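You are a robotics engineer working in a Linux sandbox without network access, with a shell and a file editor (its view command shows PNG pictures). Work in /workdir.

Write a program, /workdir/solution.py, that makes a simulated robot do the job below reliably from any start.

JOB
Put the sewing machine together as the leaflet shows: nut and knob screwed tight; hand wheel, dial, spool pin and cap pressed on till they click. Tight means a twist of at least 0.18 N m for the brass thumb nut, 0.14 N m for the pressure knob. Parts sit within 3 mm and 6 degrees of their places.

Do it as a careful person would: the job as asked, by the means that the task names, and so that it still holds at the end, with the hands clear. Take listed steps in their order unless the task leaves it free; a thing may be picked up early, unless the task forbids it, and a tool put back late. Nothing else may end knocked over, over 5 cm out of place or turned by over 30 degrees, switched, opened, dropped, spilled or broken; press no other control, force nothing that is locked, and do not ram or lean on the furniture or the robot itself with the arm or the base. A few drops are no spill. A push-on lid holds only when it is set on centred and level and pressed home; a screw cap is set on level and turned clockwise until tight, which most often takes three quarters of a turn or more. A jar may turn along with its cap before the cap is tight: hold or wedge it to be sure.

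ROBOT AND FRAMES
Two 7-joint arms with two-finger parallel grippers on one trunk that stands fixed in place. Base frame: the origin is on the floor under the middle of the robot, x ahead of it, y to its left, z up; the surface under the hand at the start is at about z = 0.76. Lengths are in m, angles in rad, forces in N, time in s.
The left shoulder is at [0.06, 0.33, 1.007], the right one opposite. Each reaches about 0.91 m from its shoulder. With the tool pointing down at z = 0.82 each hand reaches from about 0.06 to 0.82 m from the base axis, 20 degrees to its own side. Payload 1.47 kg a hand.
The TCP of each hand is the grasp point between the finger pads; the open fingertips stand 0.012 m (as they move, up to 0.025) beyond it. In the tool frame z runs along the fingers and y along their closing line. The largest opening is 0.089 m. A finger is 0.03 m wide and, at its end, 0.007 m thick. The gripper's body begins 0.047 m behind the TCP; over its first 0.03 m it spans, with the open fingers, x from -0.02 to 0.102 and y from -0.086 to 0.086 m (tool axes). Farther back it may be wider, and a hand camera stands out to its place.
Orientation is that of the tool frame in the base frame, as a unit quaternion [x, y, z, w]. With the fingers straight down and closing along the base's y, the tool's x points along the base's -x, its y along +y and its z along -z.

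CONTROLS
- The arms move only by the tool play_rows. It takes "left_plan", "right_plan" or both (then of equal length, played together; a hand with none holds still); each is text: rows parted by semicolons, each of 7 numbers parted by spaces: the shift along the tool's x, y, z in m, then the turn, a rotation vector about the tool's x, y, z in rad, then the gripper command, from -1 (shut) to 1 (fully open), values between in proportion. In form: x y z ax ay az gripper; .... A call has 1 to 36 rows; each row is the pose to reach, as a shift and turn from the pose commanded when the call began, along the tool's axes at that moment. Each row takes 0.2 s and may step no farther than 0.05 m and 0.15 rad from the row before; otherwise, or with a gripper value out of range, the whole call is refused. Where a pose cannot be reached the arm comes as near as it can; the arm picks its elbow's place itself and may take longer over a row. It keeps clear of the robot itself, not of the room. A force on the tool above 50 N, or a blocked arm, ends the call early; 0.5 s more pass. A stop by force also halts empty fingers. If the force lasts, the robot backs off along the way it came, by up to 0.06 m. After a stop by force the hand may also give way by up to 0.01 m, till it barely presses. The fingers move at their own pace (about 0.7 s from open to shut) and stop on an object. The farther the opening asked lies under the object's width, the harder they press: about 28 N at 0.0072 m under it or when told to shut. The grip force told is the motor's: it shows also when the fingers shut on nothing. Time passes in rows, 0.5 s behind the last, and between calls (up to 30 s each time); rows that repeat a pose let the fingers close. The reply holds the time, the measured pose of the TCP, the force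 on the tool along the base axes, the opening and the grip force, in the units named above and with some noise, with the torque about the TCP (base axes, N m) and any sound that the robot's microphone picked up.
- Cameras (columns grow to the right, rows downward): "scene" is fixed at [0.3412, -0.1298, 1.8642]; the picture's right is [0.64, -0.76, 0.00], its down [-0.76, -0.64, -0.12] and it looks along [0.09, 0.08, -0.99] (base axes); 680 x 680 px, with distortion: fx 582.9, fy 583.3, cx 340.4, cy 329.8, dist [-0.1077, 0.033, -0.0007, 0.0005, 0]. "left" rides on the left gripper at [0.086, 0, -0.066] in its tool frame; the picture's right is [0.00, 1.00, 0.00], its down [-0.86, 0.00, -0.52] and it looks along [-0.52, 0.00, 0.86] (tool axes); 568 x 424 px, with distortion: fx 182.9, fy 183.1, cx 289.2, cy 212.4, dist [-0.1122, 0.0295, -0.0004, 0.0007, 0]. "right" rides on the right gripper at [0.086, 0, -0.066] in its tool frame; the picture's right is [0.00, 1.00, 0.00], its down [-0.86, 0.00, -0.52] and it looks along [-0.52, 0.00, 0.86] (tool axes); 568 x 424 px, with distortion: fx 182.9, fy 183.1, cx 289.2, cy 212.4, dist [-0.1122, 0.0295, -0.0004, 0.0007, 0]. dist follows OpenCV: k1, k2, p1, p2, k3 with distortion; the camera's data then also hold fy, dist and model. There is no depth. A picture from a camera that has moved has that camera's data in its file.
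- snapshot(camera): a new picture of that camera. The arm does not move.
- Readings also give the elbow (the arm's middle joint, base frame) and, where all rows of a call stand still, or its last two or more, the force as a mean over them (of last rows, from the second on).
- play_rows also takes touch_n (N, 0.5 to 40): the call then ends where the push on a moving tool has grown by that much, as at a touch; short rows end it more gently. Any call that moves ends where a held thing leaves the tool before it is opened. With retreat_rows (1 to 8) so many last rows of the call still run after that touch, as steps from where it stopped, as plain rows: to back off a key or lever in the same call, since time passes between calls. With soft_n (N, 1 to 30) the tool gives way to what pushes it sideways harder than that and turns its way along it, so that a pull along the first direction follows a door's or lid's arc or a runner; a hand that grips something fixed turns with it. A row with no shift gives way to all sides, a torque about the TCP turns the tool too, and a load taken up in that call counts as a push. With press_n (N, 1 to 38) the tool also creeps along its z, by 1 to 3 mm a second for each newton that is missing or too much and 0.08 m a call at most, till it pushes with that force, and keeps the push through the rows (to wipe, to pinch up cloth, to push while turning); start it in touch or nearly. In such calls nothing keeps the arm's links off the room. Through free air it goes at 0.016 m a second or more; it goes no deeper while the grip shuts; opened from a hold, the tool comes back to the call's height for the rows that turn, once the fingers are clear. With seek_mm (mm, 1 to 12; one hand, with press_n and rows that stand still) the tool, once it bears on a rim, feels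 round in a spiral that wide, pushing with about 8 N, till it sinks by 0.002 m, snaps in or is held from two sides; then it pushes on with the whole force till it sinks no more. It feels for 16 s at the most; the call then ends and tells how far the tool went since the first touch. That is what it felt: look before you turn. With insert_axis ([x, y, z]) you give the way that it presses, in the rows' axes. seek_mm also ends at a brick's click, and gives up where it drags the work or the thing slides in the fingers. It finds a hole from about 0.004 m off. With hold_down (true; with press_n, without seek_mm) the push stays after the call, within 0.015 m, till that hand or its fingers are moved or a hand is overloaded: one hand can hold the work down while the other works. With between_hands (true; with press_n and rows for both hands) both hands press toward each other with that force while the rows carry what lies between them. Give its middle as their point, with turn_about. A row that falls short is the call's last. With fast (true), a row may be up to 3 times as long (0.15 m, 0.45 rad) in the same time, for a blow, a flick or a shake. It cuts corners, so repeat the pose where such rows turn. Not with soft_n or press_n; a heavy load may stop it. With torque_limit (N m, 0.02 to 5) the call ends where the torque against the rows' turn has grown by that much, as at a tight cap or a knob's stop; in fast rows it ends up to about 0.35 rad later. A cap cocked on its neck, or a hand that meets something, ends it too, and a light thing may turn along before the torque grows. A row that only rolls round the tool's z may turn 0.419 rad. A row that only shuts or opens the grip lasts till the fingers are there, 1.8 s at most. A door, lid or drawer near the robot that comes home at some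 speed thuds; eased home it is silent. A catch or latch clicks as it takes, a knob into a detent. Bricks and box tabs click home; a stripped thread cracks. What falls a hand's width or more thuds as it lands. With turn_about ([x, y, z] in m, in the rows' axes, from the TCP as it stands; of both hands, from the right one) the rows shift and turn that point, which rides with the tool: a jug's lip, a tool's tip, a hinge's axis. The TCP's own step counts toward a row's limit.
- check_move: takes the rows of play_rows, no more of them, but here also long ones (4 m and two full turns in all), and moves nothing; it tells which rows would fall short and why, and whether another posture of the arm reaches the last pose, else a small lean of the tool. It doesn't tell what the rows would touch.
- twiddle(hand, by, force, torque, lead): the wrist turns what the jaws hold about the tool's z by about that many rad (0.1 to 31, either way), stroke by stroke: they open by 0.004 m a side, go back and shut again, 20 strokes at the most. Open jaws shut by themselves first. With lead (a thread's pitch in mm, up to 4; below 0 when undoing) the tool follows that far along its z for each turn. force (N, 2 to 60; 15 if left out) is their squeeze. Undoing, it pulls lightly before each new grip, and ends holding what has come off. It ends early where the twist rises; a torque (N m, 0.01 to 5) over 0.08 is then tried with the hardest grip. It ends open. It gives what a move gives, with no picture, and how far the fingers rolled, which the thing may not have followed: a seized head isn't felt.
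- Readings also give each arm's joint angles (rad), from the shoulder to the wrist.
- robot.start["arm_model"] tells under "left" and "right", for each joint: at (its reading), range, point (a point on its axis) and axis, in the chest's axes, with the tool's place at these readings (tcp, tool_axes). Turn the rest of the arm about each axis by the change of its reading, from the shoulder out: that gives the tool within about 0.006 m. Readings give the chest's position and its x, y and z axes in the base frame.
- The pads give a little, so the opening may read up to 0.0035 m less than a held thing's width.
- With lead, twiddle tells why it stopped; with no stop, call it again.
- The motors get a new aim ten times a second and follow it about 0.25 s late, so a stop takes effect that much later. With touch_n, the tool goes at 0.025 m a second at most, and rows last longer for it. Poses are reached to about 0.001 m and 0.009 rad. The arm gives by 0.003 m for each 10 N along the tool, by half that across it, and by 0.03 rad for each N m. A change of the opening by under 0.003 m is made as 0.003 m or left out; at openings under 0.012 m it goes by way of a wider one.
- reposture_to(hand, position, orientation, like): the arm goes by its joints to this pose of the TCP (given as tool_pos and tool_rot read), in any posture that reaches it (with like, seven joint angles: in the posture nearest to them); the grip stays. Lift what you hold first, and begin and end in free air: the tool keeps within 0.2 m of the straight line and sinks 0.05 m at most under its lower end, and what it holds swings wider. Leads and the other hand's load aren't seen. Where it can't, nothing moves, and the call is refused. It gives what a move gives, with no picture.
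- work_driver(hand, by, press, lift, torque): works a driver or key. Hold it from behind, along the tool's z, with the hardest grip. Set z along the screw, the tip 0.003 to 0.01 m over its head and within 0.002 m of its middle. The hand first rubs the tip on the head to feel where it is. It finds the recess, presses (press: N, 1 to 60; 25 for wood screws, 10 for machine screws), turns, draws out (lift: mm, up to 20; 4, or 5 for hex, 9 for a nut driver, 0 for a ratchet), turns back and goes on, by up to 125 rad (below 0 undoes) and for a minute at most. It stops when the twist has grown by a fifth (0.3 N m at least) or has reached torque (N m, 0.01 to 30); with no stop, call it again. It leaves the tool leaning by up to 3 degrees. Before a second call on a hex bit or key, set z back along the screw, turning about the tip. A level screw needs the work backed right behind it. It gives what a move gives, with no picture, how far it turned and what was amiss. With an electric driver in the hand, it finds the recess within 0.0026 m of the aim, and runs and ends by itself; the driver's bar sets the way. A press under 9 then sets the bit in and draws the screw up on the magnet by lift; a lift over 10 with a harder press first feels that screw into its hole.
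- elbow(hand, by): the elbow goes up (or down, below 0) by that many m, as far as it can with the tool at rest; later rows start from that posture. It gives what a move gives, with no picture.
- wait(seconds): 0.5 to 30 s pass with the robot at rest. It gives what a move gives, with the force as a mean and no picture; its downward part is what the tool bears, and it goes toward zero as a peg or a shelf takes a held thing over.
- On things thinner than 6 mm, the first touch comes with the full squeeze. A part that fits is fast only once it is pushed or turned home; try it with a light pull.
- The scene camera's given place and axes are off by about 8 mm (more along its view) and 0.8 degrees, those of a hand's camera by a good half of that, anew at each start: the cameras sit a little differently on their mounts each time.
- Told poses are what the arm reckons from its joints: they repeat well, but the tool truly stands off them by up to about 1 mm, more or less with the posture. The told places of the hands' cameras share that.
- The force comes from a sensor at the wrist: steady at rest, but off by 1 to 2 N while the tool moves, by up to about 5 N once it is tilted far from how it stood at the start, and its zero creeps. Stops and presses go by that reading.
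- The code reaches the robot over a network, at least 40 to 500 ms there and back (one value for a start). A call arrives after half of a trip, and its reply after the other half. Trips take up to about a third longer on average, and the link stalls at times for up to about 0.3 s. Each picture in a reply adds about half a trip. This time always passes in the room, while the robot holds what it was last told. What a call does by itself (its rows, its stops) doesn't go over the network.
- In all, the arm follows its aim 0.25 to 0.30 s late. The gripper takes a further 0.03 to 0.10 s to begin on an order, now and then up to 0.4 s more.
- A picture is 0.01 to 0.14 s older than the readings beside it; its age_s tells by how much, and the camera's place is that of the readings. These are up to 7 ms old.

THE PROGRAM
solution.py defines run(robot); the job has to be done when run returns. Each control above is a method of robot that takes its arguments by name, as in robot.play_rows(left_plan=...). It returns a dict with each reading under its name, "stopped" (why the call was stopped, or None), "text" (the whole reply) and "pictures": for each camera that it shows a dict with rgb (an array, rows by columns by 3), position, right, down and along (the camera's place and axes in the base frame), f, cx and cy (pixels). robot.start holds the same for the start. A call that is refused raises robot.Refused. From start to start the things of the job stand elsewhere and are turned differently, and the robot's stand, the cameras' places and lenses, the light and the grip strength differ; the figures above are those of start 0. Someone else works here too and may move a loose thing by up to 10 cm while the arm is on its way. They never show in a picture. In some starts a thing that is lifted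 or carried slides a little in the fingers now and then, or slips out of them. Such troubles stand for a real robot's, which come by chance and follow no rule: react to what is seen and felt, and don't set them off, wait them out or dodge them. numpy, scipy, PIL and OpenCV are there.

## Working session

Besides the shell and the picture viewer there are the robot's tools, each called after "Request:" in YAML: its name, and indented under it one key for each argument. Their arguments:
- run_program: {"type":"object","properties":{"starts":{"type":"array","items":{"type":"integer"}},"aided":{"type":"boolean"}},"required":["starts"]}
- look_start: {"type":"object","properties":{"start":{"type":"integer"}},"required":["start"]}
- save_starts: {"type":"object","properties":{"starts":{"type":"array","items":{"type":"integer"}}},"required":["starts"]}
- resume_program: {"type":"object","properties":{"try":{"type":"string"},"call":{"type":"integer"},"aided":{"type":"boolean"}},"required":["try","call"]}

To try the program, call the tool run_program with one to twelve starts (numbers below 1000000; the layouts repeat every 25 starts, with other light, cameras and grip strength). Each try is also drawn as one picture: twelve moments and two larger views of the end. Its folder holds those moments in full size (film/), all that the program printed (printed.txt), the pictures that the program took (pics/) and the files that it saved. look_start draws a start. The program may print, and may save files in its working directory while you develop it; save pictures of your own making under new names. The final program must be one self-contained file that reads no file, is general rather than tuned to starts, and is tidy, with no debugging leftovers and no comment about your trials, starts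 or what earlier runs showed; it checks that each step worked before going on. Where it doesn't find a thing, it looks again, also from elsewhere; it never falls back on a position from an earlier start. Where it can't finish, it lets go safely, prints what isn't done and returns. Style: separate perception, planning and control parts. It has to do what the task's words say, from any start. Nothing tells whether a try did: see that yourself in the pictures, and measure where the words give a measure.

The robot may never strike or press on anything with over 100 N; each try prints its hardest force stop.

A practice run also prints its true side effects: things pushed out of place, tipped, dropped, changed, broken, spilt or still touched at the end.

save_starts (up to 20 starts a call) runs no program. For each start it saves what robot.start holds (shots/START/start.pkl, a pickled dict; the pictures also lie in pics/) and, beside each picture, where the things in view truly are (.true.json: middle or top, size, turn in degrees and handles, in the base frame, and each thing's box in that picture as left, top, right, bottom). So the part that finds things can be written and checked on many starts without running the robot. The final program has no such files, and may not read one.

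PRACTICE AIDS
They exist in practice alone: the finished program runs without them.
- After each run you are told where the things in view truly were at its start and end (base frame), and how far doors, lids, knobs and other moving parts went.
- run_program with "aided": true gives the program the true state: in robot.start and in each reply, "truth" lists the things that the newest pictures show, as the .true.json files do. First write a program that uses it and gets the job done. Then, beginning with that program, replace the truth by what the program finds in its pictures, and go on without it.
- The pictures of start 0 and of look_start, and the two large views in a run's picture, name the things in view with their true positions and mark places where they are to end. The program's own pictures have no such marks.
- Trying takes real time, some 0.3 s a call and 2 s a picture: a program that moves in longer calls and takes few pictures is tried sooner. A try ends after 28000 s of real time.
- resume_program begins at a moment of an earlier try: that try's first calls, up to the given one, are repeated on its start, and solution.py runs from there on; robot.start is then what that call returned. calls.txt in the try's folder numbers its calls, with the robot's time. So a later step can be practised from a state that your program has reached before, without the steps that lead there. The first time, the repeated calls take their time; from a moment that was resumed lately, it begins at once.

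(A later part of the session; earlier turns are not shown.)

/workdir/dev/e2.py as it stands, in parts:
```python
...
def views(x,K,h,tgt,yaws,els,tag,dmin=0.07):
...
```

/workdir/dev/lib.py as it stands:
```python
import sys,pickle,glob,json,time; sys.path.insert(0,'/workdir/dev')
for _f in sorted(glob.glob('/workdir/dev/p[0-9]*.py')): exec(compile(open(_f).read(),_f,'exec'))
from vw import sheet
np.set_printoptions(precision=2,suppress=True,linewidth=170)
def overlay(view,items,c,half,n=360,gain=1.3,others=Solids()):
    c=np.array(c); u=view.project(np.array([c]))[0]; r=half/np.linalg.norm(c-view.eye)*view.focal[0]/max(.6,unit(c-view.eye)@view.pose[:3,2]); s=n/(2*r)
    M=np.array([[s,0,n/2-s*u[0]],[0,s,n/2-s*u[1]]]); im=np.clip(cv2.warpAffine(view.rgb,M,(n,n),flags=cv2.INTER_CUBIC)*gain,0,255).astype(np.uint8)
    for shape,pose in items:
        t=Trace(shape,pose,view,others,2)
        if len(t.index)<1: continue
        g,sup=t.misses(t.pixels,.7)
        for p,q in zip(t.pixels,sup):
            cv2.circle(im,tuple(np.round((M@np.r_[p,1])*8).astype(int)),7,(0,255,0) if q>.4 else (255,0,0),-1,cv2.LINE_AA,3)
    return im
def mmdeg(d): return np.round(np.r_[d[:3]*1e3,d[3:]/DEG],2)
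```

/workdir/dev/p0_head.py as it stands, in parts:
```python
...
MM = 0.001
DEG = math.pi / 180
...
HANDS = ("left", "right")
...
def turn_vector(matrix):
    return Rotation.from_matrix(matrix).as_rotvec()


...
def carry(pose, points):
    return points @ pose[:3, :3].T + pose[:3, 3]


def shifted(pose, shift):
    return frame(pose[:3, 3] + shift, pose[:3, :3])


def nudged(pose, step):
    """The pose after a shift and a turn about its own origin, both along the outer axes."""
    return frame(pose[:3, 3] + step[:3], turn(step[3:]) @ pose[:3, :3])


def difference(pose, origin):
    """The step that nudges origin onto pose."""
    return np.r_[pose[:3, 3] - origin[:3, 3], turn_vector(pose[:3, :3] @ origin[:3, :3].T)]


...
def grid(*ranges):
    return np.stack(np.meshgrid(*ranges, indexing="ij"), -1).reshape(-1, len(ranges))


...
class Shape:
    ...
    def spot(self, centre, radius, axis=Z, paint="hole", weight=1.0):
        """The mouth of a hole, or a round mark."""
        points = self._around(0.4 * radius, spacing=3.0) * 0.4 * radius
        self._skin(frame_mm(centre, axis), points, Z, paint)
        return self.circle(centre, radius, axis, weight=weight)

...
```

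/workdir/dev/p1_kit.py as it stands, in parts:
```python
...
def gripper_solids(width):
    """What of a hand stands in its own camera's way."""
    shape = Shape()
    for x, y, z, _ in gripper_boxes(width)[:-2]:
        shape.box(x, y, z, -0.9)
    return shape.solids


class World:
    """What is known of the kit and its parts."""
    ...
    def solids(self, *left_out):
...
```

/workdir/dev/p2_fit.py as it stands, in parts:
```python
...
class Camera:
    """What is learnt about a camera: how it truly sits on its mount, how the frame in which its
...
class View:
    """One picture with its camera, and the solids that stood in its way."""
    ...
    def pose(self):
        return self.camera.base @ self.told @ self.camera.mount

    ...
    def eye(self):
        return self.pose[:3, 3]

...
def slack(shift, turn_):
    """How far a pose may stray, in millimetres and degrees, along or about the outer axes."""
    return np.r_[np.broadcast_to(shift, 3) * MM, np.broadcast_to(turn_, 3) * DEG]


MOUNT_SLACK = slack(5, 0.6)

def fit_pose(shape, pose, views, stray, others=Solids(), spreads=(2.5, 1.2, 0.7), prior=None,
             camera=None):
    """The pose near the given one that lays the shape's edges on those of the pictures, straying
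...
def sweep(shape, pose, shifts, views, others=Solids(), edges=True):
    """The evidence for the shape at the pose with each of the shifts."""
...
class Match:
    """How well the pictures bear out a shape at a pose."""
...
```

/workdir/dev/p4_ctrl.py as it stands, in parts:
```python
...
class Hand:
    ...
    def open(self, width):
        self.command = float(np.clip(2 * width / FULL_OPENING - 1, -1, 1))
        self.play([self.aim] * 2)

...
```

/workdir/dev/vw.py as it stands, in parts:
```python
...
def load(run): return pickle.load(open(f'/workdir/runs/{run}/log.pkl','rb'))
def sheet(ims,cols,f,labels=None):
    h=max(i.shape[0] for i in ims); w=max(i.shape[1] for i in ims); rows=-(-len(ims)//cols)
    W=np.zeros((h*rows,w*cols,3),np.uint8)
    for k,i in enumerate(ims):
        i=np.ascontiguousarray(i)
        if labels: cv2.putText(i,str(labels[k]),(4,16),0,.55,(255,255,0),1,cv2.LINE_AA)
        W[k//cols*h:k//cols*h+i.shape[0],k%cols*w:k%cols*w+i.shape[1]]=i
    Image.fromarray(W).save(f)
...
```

```bash
cd /workdir/dev; cat p3_plan.py
```

```text
# =============================================================================
# 3. Planning
# =============================================================================

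DOWN = np.diag([-1.0, 1.0, -1.0])


def pointing_down(yaw=0.0, pitch=0.0):
    return turn(Z * yaw) @ DOWN @ turn(Y * pitch)


def excess(value, limit, scale):
    return np.square(np.maximum(value - limit, 0) / scale)


class Kinematics:
    """One arm's joints.  All methods work on many postures at once."""

    FREE = [0, 1, 3, 4, 5, 6]
    FULL_STRETCH = 0.643

    def __init__(self, start, side):
        model = start["arm_model"][side]
        chest = frame(start["chest position"], nearest_rotation(np.transpose(start["chest axes"])))
        self.zero, self.limits = np.array(model["at"]), np.array(model["range"])
        self.points = carry(chest, np.array(model["point"]))
        self.axes = unit(model["axis"]) @ chest[:3, :3].T
        self.tool = chest @ frame(model["tcp"], nearest_rotation(np.transpose(model["tool_axes"])))
        self.shoulder = self.points[1]

    def forward(self, joints):
        """Tool poses, and a point and the direction of each joint's axis."""
        poses = np.tile(np.eye(4), (len(joints), 1, 1))
        points, axes = np.zeros((2, len(joints), 7, 3))
        for i, (point, axis) in enumerate(zip(self.points, self.axes)):
            points[:, i] = poses[:, :3, :3] @ point + poses[:, :3, 3]
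            axes[:, i] = poses[:, :3, :3] @ axis
            skew = np.zeros((4, 4))
            skew[:3, :3] = np.cross(np.eye(3), axis)
            skew[:3, 3] = -np.cross(axis, point)
            angle = (joints[:, i] - self.zero[i])[:, None, None]
            poses = poses @ (np.eye(4) + np.sin(angle) * skew + (1 - np.cos(angle)) * (skew @ skew))
        return poses @ self.tool, points, axes

    def solve(self, poses):
        """Elbow-up postures for the tool poses, and how awkward each is (inf: out of reach)."""
        joints = np.tile([0, -0.2, 0, 1.8, 0, 1.2, 0], (len(poses), 1))
        away = poses[:, :3, 3] - 0.2 * poses[:, :3, 2] - self.shoulder
        joints[:, 0] = np.arctan2(away[:, 1], away[:, 0]) * np.sign(self.axes[0, 2])
        tools, _, axes = self.forward(joints)
        sense = dot(axes[:, 6], tools[:, :3, 2])
        twist = tools[:, :3, :3].transpose(0, 2, 1) @ poses[:, :3, :3]
        joints[:, 6] = sense * np.arctan2(twist[:, 1, 0] - twist[:, 0, 1], twist[:, 0, 0] + twist[:, 1, 1])
        for _ in range(24):
            tools, points, axes = self.forward(joints)
            swing = np.cross(tools[:, :3, :3], poses[:, :3, :3], axis=1).sum(-1) / 2
            miss = np.c_[poses[:, :3, 3] - tools[:, :3, 3], 0.3 * swing]
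            effect = np.concatenate([np.cross(axes, tools[:, None, :3, 3] - points), 0.3 * axes], 2)[:, self.FREE]
            step = np.linalg.solve(effect @ effect.transpose(0, 2, 1) + 2e-4 * np.eye(6), effect @ miss[..., None])[..., 0]
            joints[:, self.FREE] += step / np.maximum(1, np.abs(step).max(1, keepdims=True) / 0.4)
            joints[:, 6] = (joints[:, 6] + math.pi) % (2 * math.pi) - math.pi
        stretch = np.linalg.norm(points[:, 5] - self.shoulder, axis=1)
        spare = np.minimum(joints - self.limits[:, 0], self.limits[:, 1] - joints)
        strain = (excess(stretch, 0.58, 0.035) + excess(-spare[:, 6], -0.7, 0.3) + excess(-spare[:, 3], -0.3, 0.2)
                  + np.square(joints[:, 4] / 1.2) + excess(-np.abs(joints[:, 5]), -0.4, 0.3))
        reached = (np.linalg.norm(miss, axis=1) < MM) & (spare.min(1) > 0.04) & (stretch < self.FULL_STRETCH)
        return joints, np.where(reached, strain, np.inf)

    def forearm_room(self, joints, solids):
        """The least gap between the solids and the wrist or forearm in these postures."""
        _, points, _ = self.forward(joints)
        elbow, wrist = points[:, 3], points[:, 5]
        line = wrist + np.linspace(0, 1, 7)[:, None, None] * (elbow - wrist)
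        return solids.clearance(np.concatenate([*line, points[:, 6]])).min() - 0.075


def room(solids, tool, width, load=None):
    """The least gap between the solids and the hand at this opening, or the points that it carries."""
    points, margins = gripper_points(round(width / MM))
    solids = solids.near(carry(tool, np.array([0.02, 0, -0.08])), 0.19) if load is None else solids
    gap = (solids.clearance(carry(tool, points)) - margins).min()
    return gap if load is None else min(gap, solids.clearance(carry(tool, load)).min())


def raised(pose, height):
    return shifted(pose, Z * max(height - pose[2, 3], 0))


def line_between(a, b, step=0.012):
    gap = difference(b, a)
    count = math.ceil(max(np.linalg.norm(gap[:3]), 0.2 * np.linalg.norm(gap[3:])) / step + 1e-6)
    return [between(a, b, (i + 1) / count) for i in range(count)]


def swing_between(kinematics, a, joints_a, b, joints_b):
    """The tool's poses and the postures as the joints run evenly from one posture to another."""
    count = max(2, math.ceil(np.abs(joints_b - joints_a).max() / 0.025))
    shares = np.linspace(0, 1, count + 1)
    joints = joints_a + shares[:, None] * (joints_b - joints_a)
    tools = kinematics.forward(joints)[0]
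    first, last = difference(a, tools[0]), difference(b, tools[-1])
    return [nudged(tool, first + share * (last - first)) for tool, share in zip(tools, shares)][1:], joints


def plan_route(hand, goal, solids):
    """Legs of a clear way from where the hand is to the goal: up, across and down.  None if
    there is no such way."""
    start, kinematics, width = hand.aim, hand.kinematics, hand.width
    load = None if hand.load is None else carry(hand.grip, hand.load.hull[::1 + len(hand.load.hull) // 500])
    wanted = min(0.015, 0.75 * min(room(solids, end, width, load) for end in (start, goal)))
    lowest = min(start[2, 3], goal[2, 3])
    heights = np.unique(np.r_[lowest + np.arange(0, 0.42, 0.03), start[2, 3], goal[2, 3]])
    ends = [np.array([raised(end, height) for height in heights[heights >= end[2, 3]]]) for end in (start, goal)]
    (joints_a, strain_a), (joints_b, strain_b) = (kinematics.solve(poses) for poses in ends)
    joints_a[0], strain_a[0] = hand.joints, 0.0
    joints_a[:, 6] += 2 * math.pi * np.round((hand.joints[6] - joints_a[:, 6]) / (2 * math.pi))
    for poses, strain in zip(ends, (strain_a, strain_b)):
        strain[np.cumsum(np.isinf(strain)) > 0] = np.inf
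    pairs = [(i, j) for i in np.flatnonzero(np.isfinite(strain_a)) for j in np.flatnonzero(np.isfinite(strain_b))]

    def detour(pair):
        a, b = ends[0][pair[0]][2, 3], ends[1][pair[1]][2, 3]
        return a + b + 0.9 * abs(a - b)

    def clear(poses, gap):
        order = np.argsort(np.arange(len(poses)) * 0.618 % 1)
        return all(room(solids, poses[i], width, load) > gap for i in order)

    for i, j in sorted(pairs, key=detour):
        a, b = ends[0][i], ends[1][j]
        across, joints = swing_between(kinematics, a, joints_a[i], b, joints_b[j])
        near = np.linalg.norm(a[:3, 3] - b[:3, 3]) < 0.03
        if clear(across, wanted if near or i == 0 or j == 0 else max(wanted, 0.012)):
            up, down = line_between(start, a), line_between(b, goal)
            if clear(up + down, min(wanted, 0.002)) and kinematics.forearm_room(joints[::4], hand.reachable(solids)) > 0:
                return [leg for leg, used in ((up, i > 0), (across, True), (down, j > 0)) if used]
    return None


def viewpoints(hand, target, solids, distances, earlier=(), yaws=None, hiders=None):
    """Tool poses from which the hand's camera sees the target, best first: near, easy to get
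    to, and from other sides than the earlier eyes."""
    sides = [Z] + [math.cos(lean) * Z + math.sin(lean) * heading(angle)
                   for lean in (20 * DEG, 38 * DEG, 55 * DEG) for angle in np.arange(12) * 30 * DEG]
    yaws = np.arange(16) * 22.5 * DEG if yaws is None else yaws
    turns = np.array([pointing_down(yaw, pitch * DEG) for yaw in yaws for pitch in (-18, 0, 18)])
    eyes = target + np.concatenate([distance * np.array(sides) for distance in distances])
    eyes = eyes[~(solids if hiders is None else hiders).hide(eyes, target)]
    eye, axes = (values[index] for values, index in zip((eyes, turns), grid(range(len(eyes)), range(len(turns))).T))
    ray = np.einsum("nji,nj->ni", axes @ LENS[:3, :3], target - eye)
    across, down = ray[:, 0] / np.maximum(ray[:, 2], MM), ray[:, 1] / np.maximum(ray[:, 2], MM)
    cost = (2 * np.log(np.linalg.norm(ray, axis=1) / distances[0]) / math.log(1.5) + across ** 2
            + 2 * (down + 0.25) ** 2 + 0.3 * (axes[:, 2, 2] > -0.99))
    for other in earlier:
        cost += 4 * np.exp(-np.sum(np.square(unit(eye - target) - unit(other - target)), 1) / 0.3)
    tools = np.tile(np.eye(4), (len(eye), 1, 1))
    tools[:, :3, :3], tools[:, :3, 3] = axes, eye - axes @ LENS[:3, 3]
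    cost += np.where((np.abs(across) < 0.8) & (down > -0.75) & (down < 0.1), 0, np.inf)
    order = np.argsort(cost)[:np.isfinite(cost).sum()]
    for batch in np.split(order, range(400, len(order), 400)):
        joints, strain = hand.kinematics.solve(tools[batch])
        total = cost[batch] + strain + 0.4 * np.abs(joints - hand.joints).max(1)
        for i in np.argsort(total)[:np.isfinite(total).sum()]:
            if room(solids, tools[batch[i]], hand.width) > 0.012:
                yield tools[batch[i]]


def way_out(tool):
    """The direction nearest to straight up in which open fingers slide off what is between them."""
    return unit(Z - tool[2, 1] * tool[:3, 1])


@functools.lru_cache(maxsize=None)
def holds_of(part):
    """The ways to hold a part: the tool's poses in its frame, their widths, and their costs."""
    rows = []
    for grip in part.grips:
        balance = carry(inverse(grip.frame), part.balance)
        for yaw, pitch in grid([0] if part.round else [0, math.pi], np.arange(-180, 180, 7.5) * DEG):
            axes = pointing_down(yaw, pitch)
            x, _, z = (grip.patch @ axes).T
            middle = np.clip(balance @ axes[:, 0], x.min() - 4 * MM, x.max() + 4 * MM)
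            for centre, tip in grid(middle + MM * np.array([0, 4, -4, 8, -8, 12, -12, 17, -17, 26, -26]),
                                    z.min() + MM * np.array([2, 2.6, 3.2, 4, 5, 6, 7.5, 9, 11, 14, 18, 24, 30, 38])):
                touch = (np.clip((14.5 * MM - np.abs(x - centre)) / (2 * MM), 0, 1)
                         * np.clip((tip - z) / (1.5 * MM), 0, 1) * (z > tip - 37 * MM))
                if touch.max() < 1:
                    continue
                mean = np.array([touch @ x, 0, touch @ z]) / touch.sum()
                span = math.sqrt(12 * (touch @ ((x - mean[0]) ** 2 + (z - mean[2]) ** 2)) / touch.sum())
                lever = np.linalg.norm((axes @ mean - balance)[:2]) if part.radius > 0.05 else 0.0
                cost = ((5 * MM / (span + 0.5 * MM)) ** 2 + ((mean[0] - centre) / (12 * MM)) ** 2
                        + (lever / (18 * MM)) ** 2 + (2 * MM / (tip - mean[2])) ** 2)
                if cost < 5:
                    origin = axes @ [centre, 0, tip - finger_reach(grip.width)]
                    rows.append((grip.frame @ frame(origin, axes), grip.width, cost))
    return [np.array(column) for column in zip(*rows)]


def crowding(gap):
    return np.where(gap > 0.3 * MM, np.square(1.2 * MM / np.maximum(gap, 0.3 * MM)), np.inf)


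class Station:
    """A place where a part is taken or let go, with all the poses in which it is the same there.

    spare: how far each finger stands off the part when open; stroke: the way that the part
    travels straight there, seen from the station.
    """

    STEEPEST = 68 * DEG

    def __init__(self, part, poses, solids, spare, stroke, penalties=0.0):
        self.part, self.poses, self.spare, self.stroke = part, poses, spare, stroke
        self.solids = solids.near(poses[0][:3, 3], 0.4)
        holds, self.widths, _ = holds_of(part)
        self.tools = poses[None] @ holds[:, None]
        lean = np.arccos(np.clip(-self.tools[..., 2, 2], -1, 1))
        self.rough = np.where(lean < self.STEEPEST, np.square(lean / (32 * DEG)), np.inf) + penalties
        self.exact = {}

    def narrow(self, wanted):
        """Rules out the holds that aren't wanted, and those with a fingertip in something."""
        self.rough[~wanted] = np.inf
        hold, turn_ = np.nonzero(np.isfinite(self.rough))
        tools, gaps = self.tools[hold, turn_], np.ones(len(hold))
        tips = np.array([finger_reach(width) for width in self.widths])[hold]
        near = self.solids.near(carry(self.poses[0], self.part.middle), self.part.radius + 0.03)
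        for x, side, out in grid([-15 * MM, 0, 15 * MM], [-1, 1], [0, self.spare + 7 * MM]):
            corner = np.c_[np.full(len(hold), x), side * (self.widths[hold] / 2 + out), tips, np.ones(len(hold))]
            gaps = np.minimum(gaps, near.clearance((tools @ corner[..., None])[:, :3, 0]))
        self.tip_cost = np.full(self.rough.shape, np.inf)
        self.tip_cost[hold, turn_] = crowding(gaps)
        return np.isfinite(self.tip_cost).any(1)

    def strains(self, hand, wanted):
        """How awkward each pose is for a hand."""
        strains = np.full(self.rough.shape, np.inf)
        index = np.nonzero(np.isfinite(self.tip_cost) & wanted[:, None])
        tools = self.tools[index]
        if len(tools):
            keys = np.c_[np.round(tools[:, :3, 3] / 0.025), np.round(tools[:, :3, :2] * 5).reshape(-1, 6)]
            _, first, kind = np.unique(keys, axis=0, return_index=True, return_inverse=True)
            ends = np.r_[tools[first], frame(self.stroke) @ tools[first]]
            strains[index] = hand.kinematics.solve(ends)[1].reshape(2, -1).max(0)[kind.ravel()]
        return strains

    def gap(self, hold, turn_, spare=None):
        tool, width = self.tools[hold, turn_], self.widths[hold]
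        opening = min(width + 2 * (spare or self.spare), FULL_OPENING)
        stands = [(tool, opening), (tool, width), (shifted(tool, self.stroke / 2), width),
                  (shifted(tool, way_out(tool) * 0.015), opening), (shifted(tool, self.stroke), width)]
        gap = 1.0
        for pose, opening in stands:
            gap = min(gap, room(self.solids, pose, opening)) if gap > 0 else gap
        return gap

    def best(self, hand, hold, strains, limit):
        """The cost and the number of the best pose for this hold, if it costs under the limit."""
        base = self.rough[hold] + strains[hold]
        bounds, best = base + self.tip_cost[hold], (limit, None)
        for turn_ in np.argsort(bounds):
            if bounds[turn_] >= best[0]:
                break
            if (hold, turn_) not in self.exact:
                self.exact[hold, turn_] = max(crowding(self.gap(hold, turn_)), self.tip_cost[hold, turn_])
            cost, tool = base[turn_] + self.exact[hold, turn_], self.tools[hold, turn_]
            if cost < best[0] and hand.can_reach([tool, shifted(tool, self.stroke)], self.solids):
                best = (cost, turn_)
        return best

    def opening(self, hold, turn_, most):
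        """The widest opening, up to that much on each side, that leaves room."""
        needed = min(self.gap(hold, turn_), 2.5 * MM) - 0.1 * MM
        spares = [spare for spare in np.arange(most, self.spare, -MM) if self.gap(hold, turn_, spare) > needed]
        return min(self.widths[hold] + 2 * max(spares, default=self.spare), FULL_OPENING)


class Transfer:
    """A planned move of a part: the hand, its hold, and the part's poses at both ends."""

    def __init__(self, hand, hold, cost, source, source_turn, target, target_turn):
        self.hand, self.cost = hand, cost
        self.hold, self.width = holds_of(source.part)[0][hold], source.widths[hold]
        self.start, self.end = source.poses[source_turn], target.poses[target_turn]
        self.take_opening = source.opening(hold, source_turn, 7 * MM)
        self.leave_opening = target.opening(hold, target_turn, 4 * MM)


def plan_transfer(part, source, target, hands, coaxial=False, shunned=()):
    """The best way to take the part from one station to the other; None if there is none.
    coaxial: the tool has to stand on the part's axis.  shunned: tool poses that came to nothing."""
    holds, widths, costs = holds_of(part)
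    wanted = np.isfinite(source.rough).any(1) & np.isfinite(target.rough).any(1)
    if coaxial:
        wanted &= (holds[:, 2, 2] < -0.9999) & (np.abs(holds[:, 0, 3]) < 0.3 * MM)
    for station in (source, target):
        for tool in shunned:
            station.rough += 6 * (np.abs(station.tools - tool).max((2, 3)) < 0.3)
        wanted &= station.narrow(wanted)
    options = []
    for hand, surcharge in hands:
        strains = [station.strains(hand, wanted) for station in (source, target)]
        bounds = [(station.rough + station.tip_cost + strain).min(1) for station, strain in zip((source, target), strains)]
        totals = costs + surcharge + bounds[0] + bounds[1]
        options += [(totals[hold], hand, hold, costs[hold] + surcharge, bounds[1][hold], strains)
                    for hold in np.flatnonzero(np.isfinite(totals))]
    least, choice = 45.0, None
    for bound, hand, hold, cost, target_bound, strains in sorted(options, key=lambda option: option[0]):
        if bound > least - 0.15:
            break
        own_gap = room(part.shape.solids, holds[hold], widths[hold] + 4 * MM)
        if own_gap < 0.9 * MM:
            continue
        taking, source_turn = source.best(hand, hold, strains[0], least - cost - target_bound)
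        if source_turn is not None:
            leaving, target_turn = target.best(hand, hold, strains[1], least - cost - taking)
            if target_turn is not None:
                least = cost + taking + leaving
                choice = (hand, hold, least, source, source_turn, target, target_turn)
    return choice and Transfer(*choice)


def same_poses(part, pose):
    """All poses in which the part would lie as it does in this one."""
    poses = pose @ part.spins
    return np.r_[poses, poses @ part.flip] if part.flips else poses


def tidy_pose(part, pose):
    """The same pose; for a round part, spun so that its y is level and its better end is up."""
    if part.flips and pose[2, 2] < -0.01:
        pose = pose @ part.flip
    if not part.round:
        return pose
    axis = pose[:3, 2]
    level = unit(np.cross(Z, axis)) if abs(axis[2]) < 0.998 else unit(Y - axis[1] * axis)
    return frame(pose[:3, 3], np.c_[np.cross(level, axis), level, axis])
```

```bash
cd /workdir/dev; cat p4_ctrl.py p5_job.py; cd ../runs; ls; for s in 25 48; do head -c 1500 010_start$s/printed.txt; echo; ls 010_start$s; done
```

```text
# =============================================================================
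# 4. Control
# =============================================================================

class Trouble(Exception):
    """A step did not go as planned."""


class Hand:
    """One arm with its gripper and camera.  `pose` is where the tool is, `aim` where it was
    last sent; `load` is the part that it holds and `grip` that part's pose in the tool frame."""

    def __init__(self, robot, side):
        self.robot, self.side = robot, side
        self.kinematics = Kinematics(robot.start, side)
        self.camera = Camera()
        self.load = self.grip = None
        self.command = 1.0
        self.offset = np.zeros(3)
        self._read(robot.start)
        self.first_view = self._view(robot.start, 1.0)
        self.aim = self.pose

    @property
    def pose(self):
        return self.camera.base @ self.told

    def _read(self, reply):
        side = self.side
        self.told = frame(reply[side + "_tool_pos"] + self.offset,
                          Rotation.from_quat(reply[side + "_tool_rot"]).as_matrix())
        self.joints = np.array(reply[side + "_joint angles"])
        self.width = max(reply[side + "_grip_width"], 0.0)
        self.force = np.array(reply.get(side + "_mean force", reply[side + "_force"]))
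        self.reply = reply
        return reply

    def _view(self, reply, trust):
        """A picture also tells the tool's pose, more finely than the readings do."""
        view = View(reply["pictures"][self.side], self.camera, gripper_solids(round(self.width / MM)))
        told = view.told @ inverse(LENS)
        self.offset = self.offset + trust * (told[:3, 3] - self.told[:3, 3])
        self.told = told
        return view

    def look(self):
        return self._view(self.robot.snapshot(camera=self.side), 0.2)

    def reachable(self, solids):
        """Those of the solids that the forearm has to mind: all but the arm's own foot."""
        return solids.subset(solids.distances(self.kinematics.shoulder[None])[:, 0] > 0)

    def can_reach(self, poses, solids):
        joints, strain = self.kinematics.solve(np.array(poses))
        return np.isfinite(strain).all() and self.kinematics.forearm_room(joints, self.reachable(solids)) > 0

    def play(self, poses, **options):
        """Runs through the poses, a row each.  Tells whether the call was stopped on the way."""
        poses = list(poses)
        while poses:
            rows = [difference(inverse(self.aim) @ pose, np.eye(4)) for pose in poses[:36]]
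            rows = rows[:next((i for i, row in enumerate(rows) if np.linalg.norm(row[3:]) > 1.9), 36)]
            plan = ";".join(" ".join(f"{value:.5f}" for value in (*row, self.command)) for row in rows)
            reply = self._read(self.robot.play_rows(**{self.side + "_plan": plan}, **options))
            self.aim, poses = poses[len(rows) - 1], poses[len(rows):]
            lag = difference(self.aim, self.pose)
            astray = np.linalg.norm(lag[:3]) > 2.5 * MM or np.linalg.norm(lag[3:]) > 1.5 * DEG
            if reply["stopped"] or astray or options.keys() & {"press_n", "soft_n"}:
                self.aim = self.pose
                if reply["stopped"] or poses:
                    return True
        return False

    def follow(self, legs, pace=1.0):
        """Moves along the legs of a route, gently at the ends of each."""
        rows, last = [], self.aim
        for leg in legs:
            dense = [pose for a, b in zip([last] + leg, leg) for pose in line_between(a, b, 0.003)]
            steps = np.array([difference(b, a) for a, b in zip([last] + dense, dense)])
            times = np.cumsum(np.maximum(np.linalg.norm(steps[:, :3], axis=1) / 0.04,
                                         np.linalg.norm(steps[:, 3:], axis=1) / 0.108)) / pace
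            ease = [mark for mark in (0.3,) if mark < times[-1] / 2]
            count = math.ceil(times[-1] - sum(ease))
            marks = np.r_[ease, np.linspace(sum(ease), times[-1], count + 1)[1:]]
            marks = np.r_[marks[:-1], [times[-1] - 0.12] * int(times[-1] > 0.5), times[-1]]
            rows += [dense[i] for i in np.minimum(np.searchsorted(times, marks), len(dense) - 1)]
            last = leg[-1]
        stopped = self.play(rows + [last])
        if stopped or np.linalg.norm(self.pose[:3, 3] - last[:3, 3]) > 4 * MM:
            raise Trouble(f"the {self.side} hand did not get where it was sent")
        if len(rows) > 1:
            self.aim = between(self.aim, self.pose, 0.8 if len(rows) > 6 else 0.4)

    def go(self, goal, solids):
        legs = plan_route(self, goal, solids)
        if legs is None:
            raise Trouble(f"the {self.side} hand has no clear way")
        self.follow(legs, 1.0 if self.load is None else 0.7)
        self.raise_elbow()

    def raise_elbow(self):
        """The elbow sags as the tool is turned; this brings it back up."""
        natural = self.kinematics.solve(self.pose[None])[0][0]
        best, now = self.kinematics.forward(np.array([natural, self.joints]))[1][:, 3]
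        if np.linalg.norm(best - now) > 0.1 and best[2] > now[2] + 0.01:
            self._read(self.robot.elbow(hand=self.side, by=float(best[2] - now[2])))
            debug("elbow", best[2] - now[2], self.joints, mmdeg(difference(self.pose, self.aim)), self.reply["stopped"], self.reply["t"])
            self.aim = self.pose

    def move(self, goal, pace=0.5):
        """A short, straight move in free air."""
        self.follow([[goal]], pace)

    def feel(self, goal, touch=3.0, step=4 * MM, **options):
        """Moves straight toward the goal till something is touched.  Tells whether it was."""
        return self.play(line_between(self.aim, goal, step), touch_n=touch, **options)

    def open(self, width):
        self.command = float(np.clip(2 * width / FULL_OPENING - 1, -1, 1))
        self.play([self.aim] * 2)

    def shut(self):
        self.command = -1.0
        self.play([self.aim] * 3)


# =============================================================================
# 5. The job
# =============================================================================

class Assembler:
    """Carries out the leaflet."""

    def __init__(self, robot):
        self.robot = robot
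        self.world = World()
        self.hands = [Hand(robot, side) for side in HANDS]
        self.active = None
        self.survey_views = []
        feet = Shape()
        for hand in self.hands:
            feet.cylinder((*hand.kinematics.shoulder[:2] / MM, 0), 80, (600, 1080))
        self.feet = self.world.robot = feet.solids

    def headroom(self):
        """The world's solids, and the space in which unseen things may stand."""
        unseen = Shape().box((-300, 340), (-520, 520), (0, 38))
        unseen.box((340, 800), (-900, 900), (0, 300))
        for side in (-1, 1):
            unseen.box((-250, 800), sorted((560 * side, 900 * side)), (0, 300))
        return self.world.solids() + unseen.solids.at(self.world.kit)

    def park(self, hand):
        shoulder = hand.kinematics.shoulder
        rest = frame(shoulder + [0.27, 0.25 * shoulder[1], 0.13], pointing_down(-np.sign(shoulder[1]) * math.pi / 2))
        self.world.robot = self.feet
        hand.go(rest, self.world.solids())
        self.world.robot = self.feet + Shape().box((-60, 120), (-90, 90), (-330, 30)).solids.at(rest)

    def use(self, hand):
        """Gets the other hand out of this one's way."""
        if hand is not self.active:
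            self.park(next(other for other in self.hands if other is not hand))
            self.active = hand

    def look_at(self, hand, target, distances, earlier=(), yaws=None, ignoring=()):
        """A picture of the target from the best place that the hand can get to."""
        self.use(hand)
        solids = self.headroom()
        eyes = [view.eye for view in earlier]
        for _, tool in zip(range(4), viewpoints(hand, target, solids, distances, eyes, yaws, self.world.solids(*ignoring))):
            try:
                hand.go(tool, solids if room(solids, hand.aim, hand.width) > 0.005 else self.world.solids())
                return hand.look()
            except Trouble as trouble:
                debug("look", trouble)
        return None

    def find_bed(self):
        world, arm = self.world, self.world.parts["machine arm"]
        scene = View(self.robot.start["pictures"]["scene"], Camera())
        world.kit, _ = find_kit(world, [scene] + [hand.first_view for hand in self.hands])
        arm.pose = world.kit @ arm.rack
        for hand in self.hands:
            self.calibrate(hand, hand is self.hands[0])

    def calibrate(self, hand, leading):
        """Learns how the hand's camera sits from pictures of the bed taken all round, and the
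        bed's height from a light touch."""
        world, camera = self.world, hand.camera
        well = np.array([-0.008, 0.06, BED_HEIGHT])
        views = [self.look_at(hand, carry(world.kit, well), (0.24, 0.3))]
        if leading:
            shifts = grid(*[np.arange(-36, 37, 3) * MM] * 2, [0])
            turned = [nudged(world.kit, slack(0, (0, 0, angle))) for angle in np.arange(-7.5, 8, 1.5)]
            scores = np.array([sweep(world.bed, pose, shifts, views) for pose in turned])
            best = np.unravel_index(scores.argmax(), scores.shape)
            world.kit = fit_pose(world.bed, shifted(turned[best[0]], shifts[best[1]]), views, slack(3, (0.1, 0.1, 2)))
            for part in world.parts.values():
                if part.rack is not None:
                    part.pose = world.kit @ part.rack
        outward = carry(world.kit, well) - hand.kinematics.shoulder
        side = np.sign(np.cross(outward, hand.pose[:3, 0])[2])
        for yaw in math.atan2(-outward[1], -outward[0]) + side * np.array([130, 65, 0, -65, -130]) * DEG:
            view = self.look_at(hand, carry(world.kit, well), (0.15, 0.18, 0.22), views[1:], yaw + np.array([0, -15, 15]) * DEG)
            views += [view] if view else []
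        others = world.solids("bed")
        bed = fit_pose(world.bed, world.kit, views, slack(5, (0.1, 0.1, 2)), others, (5, 4, 3, 2, 1.2, 0.8), camera=camera)
        debug("cal0", hand.side, bed[:3, 3] / MM, mmdeg(difference(camera.mount, np.eye(4))))
        bed = shifted(bed, Z * self.touch_bed(hand, bed))
        bed = fit_pose(world.bed, bed, views, slack((5, 5, 0.02), (0.1, 0.1, 2)), others, (2, 1.2, 0.8, 0.7), camera=camera)
        if leading:
            world.kit = bed
        else:
            camera.base = frame(world.kit[:3, 3] - bed[:3, 3])
            hand.aim = camera.base @ hand.aim
        camera.white = measure_white(world, views)
        match = Match(world.bed, world.kit, views, others)
        debug("cal1", hand.side, mmdeg(difference(bed, np.eye(4))), mmdeg(difference(camera.mount, np.eye(4))), match.edges, match.paint, camera.white)
        self.survey_views += views

    def touch_bed(self, hand, bed):
        """How far the bed's top lies above its place in that pose, by the fingertips."""
        spot = carry(bed, np.array([-0.02, 0.01, BED_HEIGHT + finger_reach(0)]))
        solids = self.world.solids()
        tools = np.array([frame(spot + Z * 0.015, pointing_down(yaw)) for yaw in np.arange(16) * 22.5 * DEG])
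        joints, strain = hand.kinematics.solve(tools)
        cost = strain + 0.4 * np.abs(joints - hand.joints).max(1) + [100 * (room(solids, tool, 0) < 0.012) for tool in tools]
        above = tools[cost.argmin()]
        hand.open(0.001)
        hand.go(above, solids)
        if not hand.feel(shifted(above, -Z * 0.025), 2.0, 2 * MM):
            raise Trouble("the bed was not felt")
        height = hand.pose[2, 3] - spot[2]
        hand.move(shifted(above, Z * 0.04), 1.0)
        hand.open(FULL_OPENING)
        return height
003_start3
004_start3
005_start3
006_start3
007_start3
008_start14
009_start26
009_start27
010_start25
010_start43
010_start44
010_start45
010_start47
010_start48
  pic 0 cal left land [-0.36  0.15  0.16  0.04 -0.07  0.01] q [ 0.6  0.   0.1  2.  -0.   1.1 -2.1] t 17.8 4
  pic 1 cal left land [ 0.16 -0.12 -0.36 -0.14 -0.04  0.07] q [ 0.6  0.2  0.1  2.  -0.   0.9 -2.1] t 21.1 4
  pic 2 cal left land [ 0.19 -0.55  0.01 -0.04 -0.12 -0.04] q [ 0.4  0.2 -0.   2.1  0.4  0.8 -1.8] t 26.3 4
  pic 3 cal left land [ 0.08  0.29 -0.43  0.02  0.02 -0.  ] q [ 0.9  0.5 -0.1  1.6  0.1  1.3  0. ] t 32.2 5
  pic 4 cal left land [ 0.05  0.21 -0.01 -0.06 -0.12  0.02] q [ 0.8  0.1 -0.3  2.2  0.3  1.   0.7] t 37.7 5
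  pic 5 cal left land [ 0.13  0.26 -0.37  0.01 -0.04  0.02] q [ 0.9  0.  -0.2  2.4  0.4  0.5  2.2] t 43.0 5
cal0 left [455.98 -47.2  779.48] [-7.48  7.6  -2.71  0.91  2.38 -2.71]
.............................................................................................................................................................................................................................................................................................................................................................................................................................................................................................................................................................................................................................................................................................................................................................................................................
calls.txt
film
film.png
log.pkl
pics
printed.txt
solution.py
  pic 0 cal left land [-0.03 -0.34  0.    0.04  0.07 -0.01] q [ 0.7  0.2 -0.3  1.8  0.1  1.2 -2.3] t 16.6 3
  pic 1 cal left land [-0.26 -0.4  -0.38 -0.07 -0.    0.11] q [ 0.8  0.4 -0.3  1.8  0.2  1.  -2.2] t 19.0 4
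  pic 2 cal left land [ 0.51 -0.21 -0.21  0.01 -0.04  0.12] q [ 0.6  0.4 -0.4  1.9  0.6  0.9 -1.8] t 23.1 4
  pic 3 cal left land [ 0.19 -0.02 -0.07 -0.08 -0.05  0.02] q [ 1.   0.7 -0.6  1.4  0.3  1.4 -0.4] t 28.1 4
  pic 4 cal left land [-0.   -0.07  0.36 -0.04 -0.04  0.03] q [ 1.2  0.3 -0.9  2.1  0.6  1.1  0.8] t 34.1 5
  pic 5 cal left land [ 0.24 -0.14  0.12 -0.09 -0.07 -0.02] q [ 1.6  0.3 -1.   2.2  0.8  0.6  2. ] t 38.8 5
cal0 left [557.78   2.25 781.79] [-1.6  11.2  -7.77  0.32  1.06 -1.65]
.............................................................................................................................................................................................................................................................................................................................................................................................................................................................................................................................................................................................................................................................................................................................................................................................................
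calls.txt
film
film.png
log.pkl
pics
printed.txt
solution.py
```

```bash
cd /workdir/dev; cat > /tmp/t1.py <<'EOF'
exec(open('/workdir/dev/lib.py').read())
ims=[]
for run in ['010_start25','010_start48']:
    d=pickle.load(open(f'/workdir/runs/{run}/log.pkl','rb'))
    w=World(); w.kit=d['kit']; print(w.kit[:3,3], turn_vector(w.kit[:3,:3])/DEG, [t['centre'] for t in d['log'][0]['truth'] if t['name']=='machine bed'])
    for e in d['log'][:6]:
        v=View(e['picture'],Camera(),gripper_solids(round(e['width']/MM)))
        ims.append(overlay(v,[(w.bed,w.kit)],carry(w.kit,np.array([0,.05,.04])),.12,n=320,gain=1))
cv2.imwrite('/tmp/a.png',np.vstack([np.hstack(ims[i:i+4]) for i in (0,4,8)])[...,::-1])
EOF
python /tmp/t1.py; cat vw.py
```

```text
[ 0.45 -0.05  0.77] [ 0.02  0.06 -0.5 ] []
[ 0.55 -0.    0.77] [ 0.12 -0.07 -0.01] []
import pickle, numpy as np, cv2
from PIL import Image
def load(run): return pickle.load(open(f'/workdir/runs/{run}/log.pkl','rb'))
def sheet(ims,cols,f,labels=None):
    h=max(i.shape[0] for i in ims); w=max(i.shape[1] for i in ims); rows=-(-len(ims)//cols)
    W=np.zeros((h*rows,w*cols,3),np.uint8)
    for k,i in enumerate(ims):
        i=np.ascontiguousarray(i)
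        if labels: cv2.putText(i,str(labels[k]),(4,16),0,.55,(255,255,0),1,cv2.LINE_AA)
        W[k//cols*h:k//cols*h+i.shape[0],k%cols*w:k%cols*w+i.shape[1]]=i
    Image.fromarray(W).save(f)
def pic(d): return d['pictures'][d['cam']]
def proj(p,X):
    X=np.atleast_2d(X)-p['position']; x=X@p['right']/(X@p['along']); y=X@p['down']/(X@p['along'])
    k1,k2,p1,p2,k3=p['dist']; r=x*x+y*y; s=1+k1*r+k2*r*r+k3*r**3
    return np.c_[p['f']*(x*s+2*p1*x*y+p2*(r+2*x*x))+p['cx'],p['fy']*(y*s+p1*(r+2*y*y)+2*p2*x*y)+p['cy']]
def lookat(p,c,half,n=480,gain=1.):
    """virtual upright camera centred on c"""
    c=np.array(c); a=c-p['position']; a/=np.linalg.norm(a)
    r=np.cross(a,[0,0,1.]) if abs(a[2])<.9 else -p['right']+a*(a@p['right']); r/=np.linalg.norm(r); d=np.cross(a,r)
    u=np.linspace(-half,half,n); U,V=np.meshgrid(u,u)
    m=proj(p,(c+U[...,None]*r+V[...,None]*d).reshape(-1,3)).reshape(n,n,2).astype(np.float32)
    im=cv2.remap(p['rgb'],m[...,0],m[...,1],cv2.INTER_CUBIC)
    return np.clip(im*gain,0,255).astype(np.uint8)
def some(L,items,f,cols=4,n=420,gain=1.3):
    ims=[];lab=[]
    for c,half,ids in items:
        for i in ids: ims.append(lookat(pic(L[i]),c,half,n,gain)); lab.append(f'{i} {L[i]["tag"]}')
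    sheet(ims,cols,f,lab)
```

View /tmp/a.png

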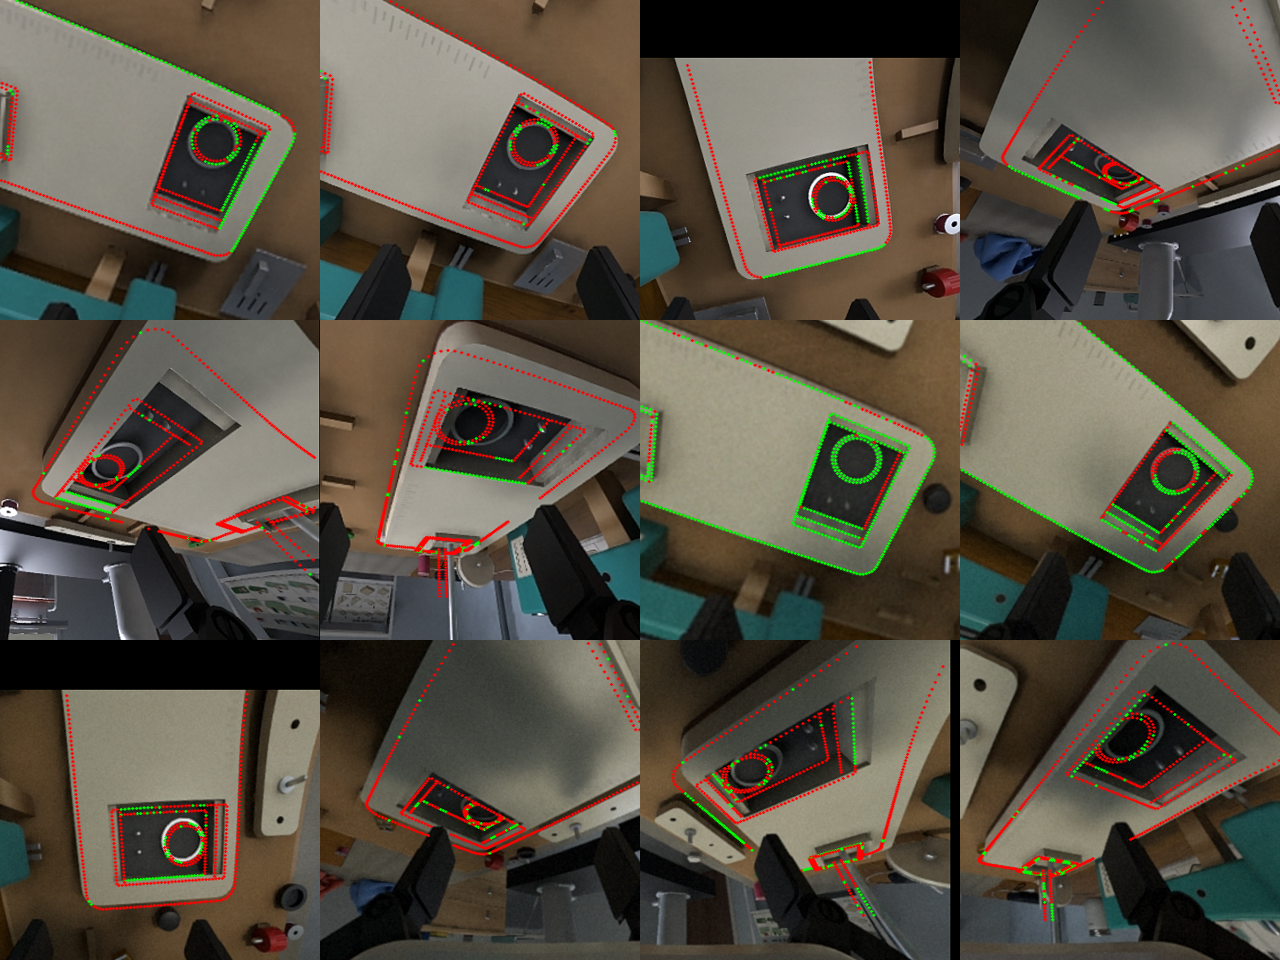

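```bash
cd /workdir/dev; cat >> p2_fit.py <<'EOF'


def fit_mount(shape, pose, views, spot, others):
    """Finds a shape in each of a hand's pictures by itself, then the camera's mount and the
    shape's pose on which they all agree at the spot."""
    camera = views[0].camera
    shifts = grid(*[np.arange(-24, 25, 2) * MM] * 2, np.arange(-12, 13, 4) * MM)
    effects, misses = [], []
    for view in views:
        best = shifts[sweep(shape, pose, shifts, [view], others).argmax()]
        seen = carry(fit_pose(shape, shifted(pose, best), [view], slack(3, 1), others), spot)
        axes = view.pose[:3, :3]
        effects.append(np.c_[np.eye(3), -axes, -np.cross(axes.T, seen - view.eye).T])
        misses.append(seen - carry(pose, spot))
    effects, misses, trust = np.array(effects), np.array(misses), np.ones(len(views))
    for _ in range(8):
        rows = effects * (trust / MM)[:, None, None]
        system = np.r_[rows.reshape(-1, 9), np.diag(1 / np.r_[slack(10, 0)[:3], MOUNT_SLACK])]
        step = np.linalg.lstsq(system, np.r_[(misses * (trust / MM)[:, None]).ravel(), np.zeros(9)], rcond=None)[0]
        trust = 1 / np.sqrt(1 + np.sum(np.square((effects @ step - misses) / (1.5 * MM)), 1))
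    camera.mount = camera.mount @ nudged(np.eye(4), step[3:])
    return fit_pose(shape, shifted(pose, step[:3]), views, slack(5, (0.1, 0.1, 2)), others,
                    (3, 2, 1.2, 0.8), camera=camera)
EOF
cat > /tmp/t1.py <<'EOF'
exec(open('/workdir/dev/lib.py').read())
for run in sorted(glob.glob('/workdir/runs/*/log.pkl'))[-9:]:
    d=pickle.load(open(run,'rb'))
    if not isinstance(d,dict): continue
    for side in HANDS:
        w=World(); w.kit=d['kit']
        for p in w.parts.values():
            if p.rack is not None: p.pose=w.kit@p.rack
        c=Camera(); vs=[View(e['picture'],c,gripper_solids(round(e['width']/MM))) for e in d['log'] if e['tag']=='cal' and e['side']==side]
        if not vs: continue
        t=time.time(); k=fit_mount(w.bed,shifted(w.kit,np.random.normal(0,.004,3)*[1,1,0]),vs,np.array([-.008,.085,.04]),w.solids('bed'))
        m=Match(w.bed,k,vs,w.solids('bed'))
        print(run[14:26],side,mmdeg(difference(k,np.eye(4))),mmdeg(difference(c.mount,np.eye(4))),mmdeg(difference(d['cams'][side]['mount'],np.eye(4))),np.round([Match(w.bed,k,[v],w.solids('bed')).edges for v in vs],2),round(time.time()-t,1))
EOF
python /tmp/t1.py
```

```text
008_start14/ left [554.3   97.97 768.26  -0.05   0.03  -0.17] [-0.36  4.11 -2.08 -0.02  0.11  0.67] [-0.34  4.11 -2.12 -0.03  0.1   0.66] [0.75 0.83 0.86 0.75 0.82 0.85] 2.9
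008_start14/ right [554.95 101.01 769.57   0.02  -0.04   0.04] [ 5.35  2.1   0.26  0.12 -0.03 -0.18] [ 5.43  1.72  0.65  0.09 -0.06 -0.15] [0.74 0.84 0.83 0.83 0.84 0.8 ] 2.3
009_start26/ left [454.25  98.88 768.44  -0.06  -0.11  -0.14] [ 3.04 -5.49 -0.67 -0.27 -0.21  0.06] [ 2.99 -5.08 -1.04 -0.24 -0.19  0.03] [0.8  0.83 0.93 0.83 0.84 0.81] 2.3
009_start26/ right [456.44  99.11 769.5   -0.13  -0.13  -0.07] [-0.52  1.18 -5.57  0.23  0.53 -0.25] [-0.46  0.9  -5.3   0.23  0.5  -0.22] [0.79 0.85 0.83 0.87 0.76 0.86] 2.4
009_start27/ left [ 604.21 -100.41  768.41    0.04    0.11    0.13] [-1.34 -5.08  5.92 -0.43  0.33 -0.25] [-1.27 -4.78  5.44 -0.44  0.29 -0.2 ] [0.72 0.89 0.92 0.92 0.86 0.83] 2.2
009_start27/ right [604.85 -99.58 769.38   0.09   0.07  -0.02] [ 1.1   0.49 -0.69 -0.13 -0.74 -0.03] [ 1.08  0.2  -0.38 -0.15 -0.73 -0.04] [0.88 0.89 0.85 0.79 0.82 0.79] 1.9
010_start25/ left [456.56 -50.7  768.92  -0.08  -0.07  -0.09] [-2.18 -1.84 14.54 -0.06 -0.08 -0.52] [-7.48  7.6  -2.71  0.91  2.38 -2.71] [0.73 0.88 0.96 0.87 0.85 0.82] 2.1
010_start43/ left [506.13  50.28 769.03   0.07  -0.05  -0.1 ] [ 1.16 -0.34  3.5  -0.02 -0.3  -0.27] [ 1.24 -0.7   3.82 -0.04 -0.33 -0.24] [0.66 0.84 0.92 0.86 0.79 0.77] 2.0
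010_start43/ right [505.69  51.08 770.44   0.1   -0.17   0.29] [-1.5  -1.82  4.9  -0.1   0.11  0.27] [-1.35 -2.63  5.79 -0.14  0.05  0.32] [0.89 0.9  0.88 0.87 0.85 0.8 ] 2.1
010_start44/ left [553.36 -99.32 768.34   0.05   0.27  -0.08] [-2.29  0.03 -3.61  0.48  0.29 -0.68] [-2.28  0.19 -3.85  0.47  0.28 -0.67] [0.72 0.84 0.9  0.8  0.82 0.8 ] 2.2
010_start44/ right [553.83 -99.86 770.39  -0.08   0.16  -0.04] [-1.98  1.63  1.3  -0.28 -0.05  0.23] [-1.79  0.52  2.39 -0.34 -0.12  0.27] [0.82 0.84 0.73 0.7  0.81 0.83] 2.2
010_start45/ left [505.09  50.99 768.71  -0.15  -0.09  -0.05] [-0.35 -2.32  2.29  0.19 -0.07  0.48] [-0.34 -2.13  2.11  0.2  -0.07  0.47] [0.7  0.87 0.87 0.8  0.8  0.82] 2.0
010_start45/ right [505.5   49.36 769.19  -0.06  -0.11  -0.02] [ 4.44  0.99  4.22 -0.22  0.25 -0.11] [ 4.47  0.78  4.45 -0.23  0.24 -0.1 ] [0.84 0.88 0.92 0.84 0.8  0.76] 2.1
010_start47/ left [504.86 -49.8  768.59  -0.04  -0.06  -0.03] [-0.26 -0.78  1.83 -0.08 -0.49  0.17] [-0.28 -0.47  1.44 -0.08 -0.47  0.14] [0.74 0.86 0.96 0.82 0.8  0.81] 2.4
010_start47/ right [505.3  -50.19 769.89  -0.09  -0.09   0.1 ] [-4.76 -2.97  4.78 -0.33 -0.1   0.14] [-4.68 -3.38  5.12 -0.36 -0.14  0.19] [0.87 0.89 0.92 0.88 0.81 0.8 ] 2.3
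010_start48/ left [556.51  -1.39 769.55  -0.06  -0.14  -0.03] [-1.1   3.14  3.09 -0.03 -0.28 -0.13] [-1.6  11.2  -7.77  0.32  1.06 -1.65] [0.76 0.87 0.85 0.83 0.82 0.84] 2.4
```

```bash
cd /workdir/dev; python - <<'EOF'
import re
s=open('p2_fit.py').read()
s=s.replace("MOUNT_SLACK = slack(5, 0.6)","MOUNT_SLACK = slack((5, 5, 9), 0.6)").replace("grid(*[np.arange(-24, 25, 2) * MM] * 2, np.arange(-12, 13, 4) * MM)","grid(*[np.arange(-26, 27, 2) * MM] * 2, np.arange(-20, 21, 4) * MM)")
open('p2_fit.py','w').write(s)
EOF
cat >> lib.py <<'EOF'
RUNS=['008_start14','009_start26','009_start27','010_start43','010_start44','010_start45','010_start47']
def load_run(run):
    d=pickle.load(open(f'/workdir/runs/{run}/log.pkl','rb')); w=World(); w.kit=d['kit']; cams={}
    for s in HANDS: cams[s]=Camera(); vars(cams[s]).update(d['cams'][s])
    for p in w.parts.values():
        if p.rack is not None: p.pose=w.kit@p.rack
    vs=[]
    for e in d['log']:
        v=View(e['picture'],cams[e['side']],gripper_solids(round(e['width']/MM))); v.tag=e['tag']; v.truth=e['truth']; v.side=e['side']; vs.append(v)
    return w,vs,d
EOF
cat > /tmp/t2.py <<'EOF'
exec(open('/workdir/dev/lib.py').read())
w,vs,d=load_run('010_start45')
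sheet([v.rgb for v in vs if v.tag=='survey'],3,'/tmp/a.png')
print([ (v.tag) for v in vs])
EOF
python /tmp/t2.py
```

```text
['cal', 'cal', 'cal', 'cal', 'cal', 'cal', 'cal', 'cal', 'cal', 'cal', 'cal', 'cal', 'survey', 'survey', 'survey', 'survey', 'pink cotton reel 0.706 -0.287', 'pink cotton reel 0.706 -0.287', 'pink cotton reel 0.706 -0.287', 'brass thumb nut 0.324 -0.138', 'brass thumb nut 0.324 -0.138', 'brass thumb nut 0.324 -0.138', 'spool cap 0.482 -0.146', 'spool cap 0.482 -0.146', 'spool cap 0.482 -0.146', 'wrist strap 0.626 -0.380', 'wrist strap 0.626 -0.380', 'wrist strap 0.626 -0.380', 'survey', 'survey', 'survey', 'survey', 'feed dog 0.663 0.331', 'feed dog 0.663 0.331', 'feed dog 0.663 0.331', 'bobbin case 0.443 0.250', 'bobbin case 0.443 0.250', 'bobbin case 0.443 0.250', 'pink bobbin 0.308 0.269', 'pink bobbin 0.308 0.269', 'pink bobbin 0.308 0.269', 'pink bobbin 0.536 0.263', 'pink bobbin 0.536 0.263', 'pink bobbin 0.536 0.263', 'pressure knob 0.353 0.206', 'pressure knob 0.353 0.206', 'pressure knob 0.353 0.206']
```

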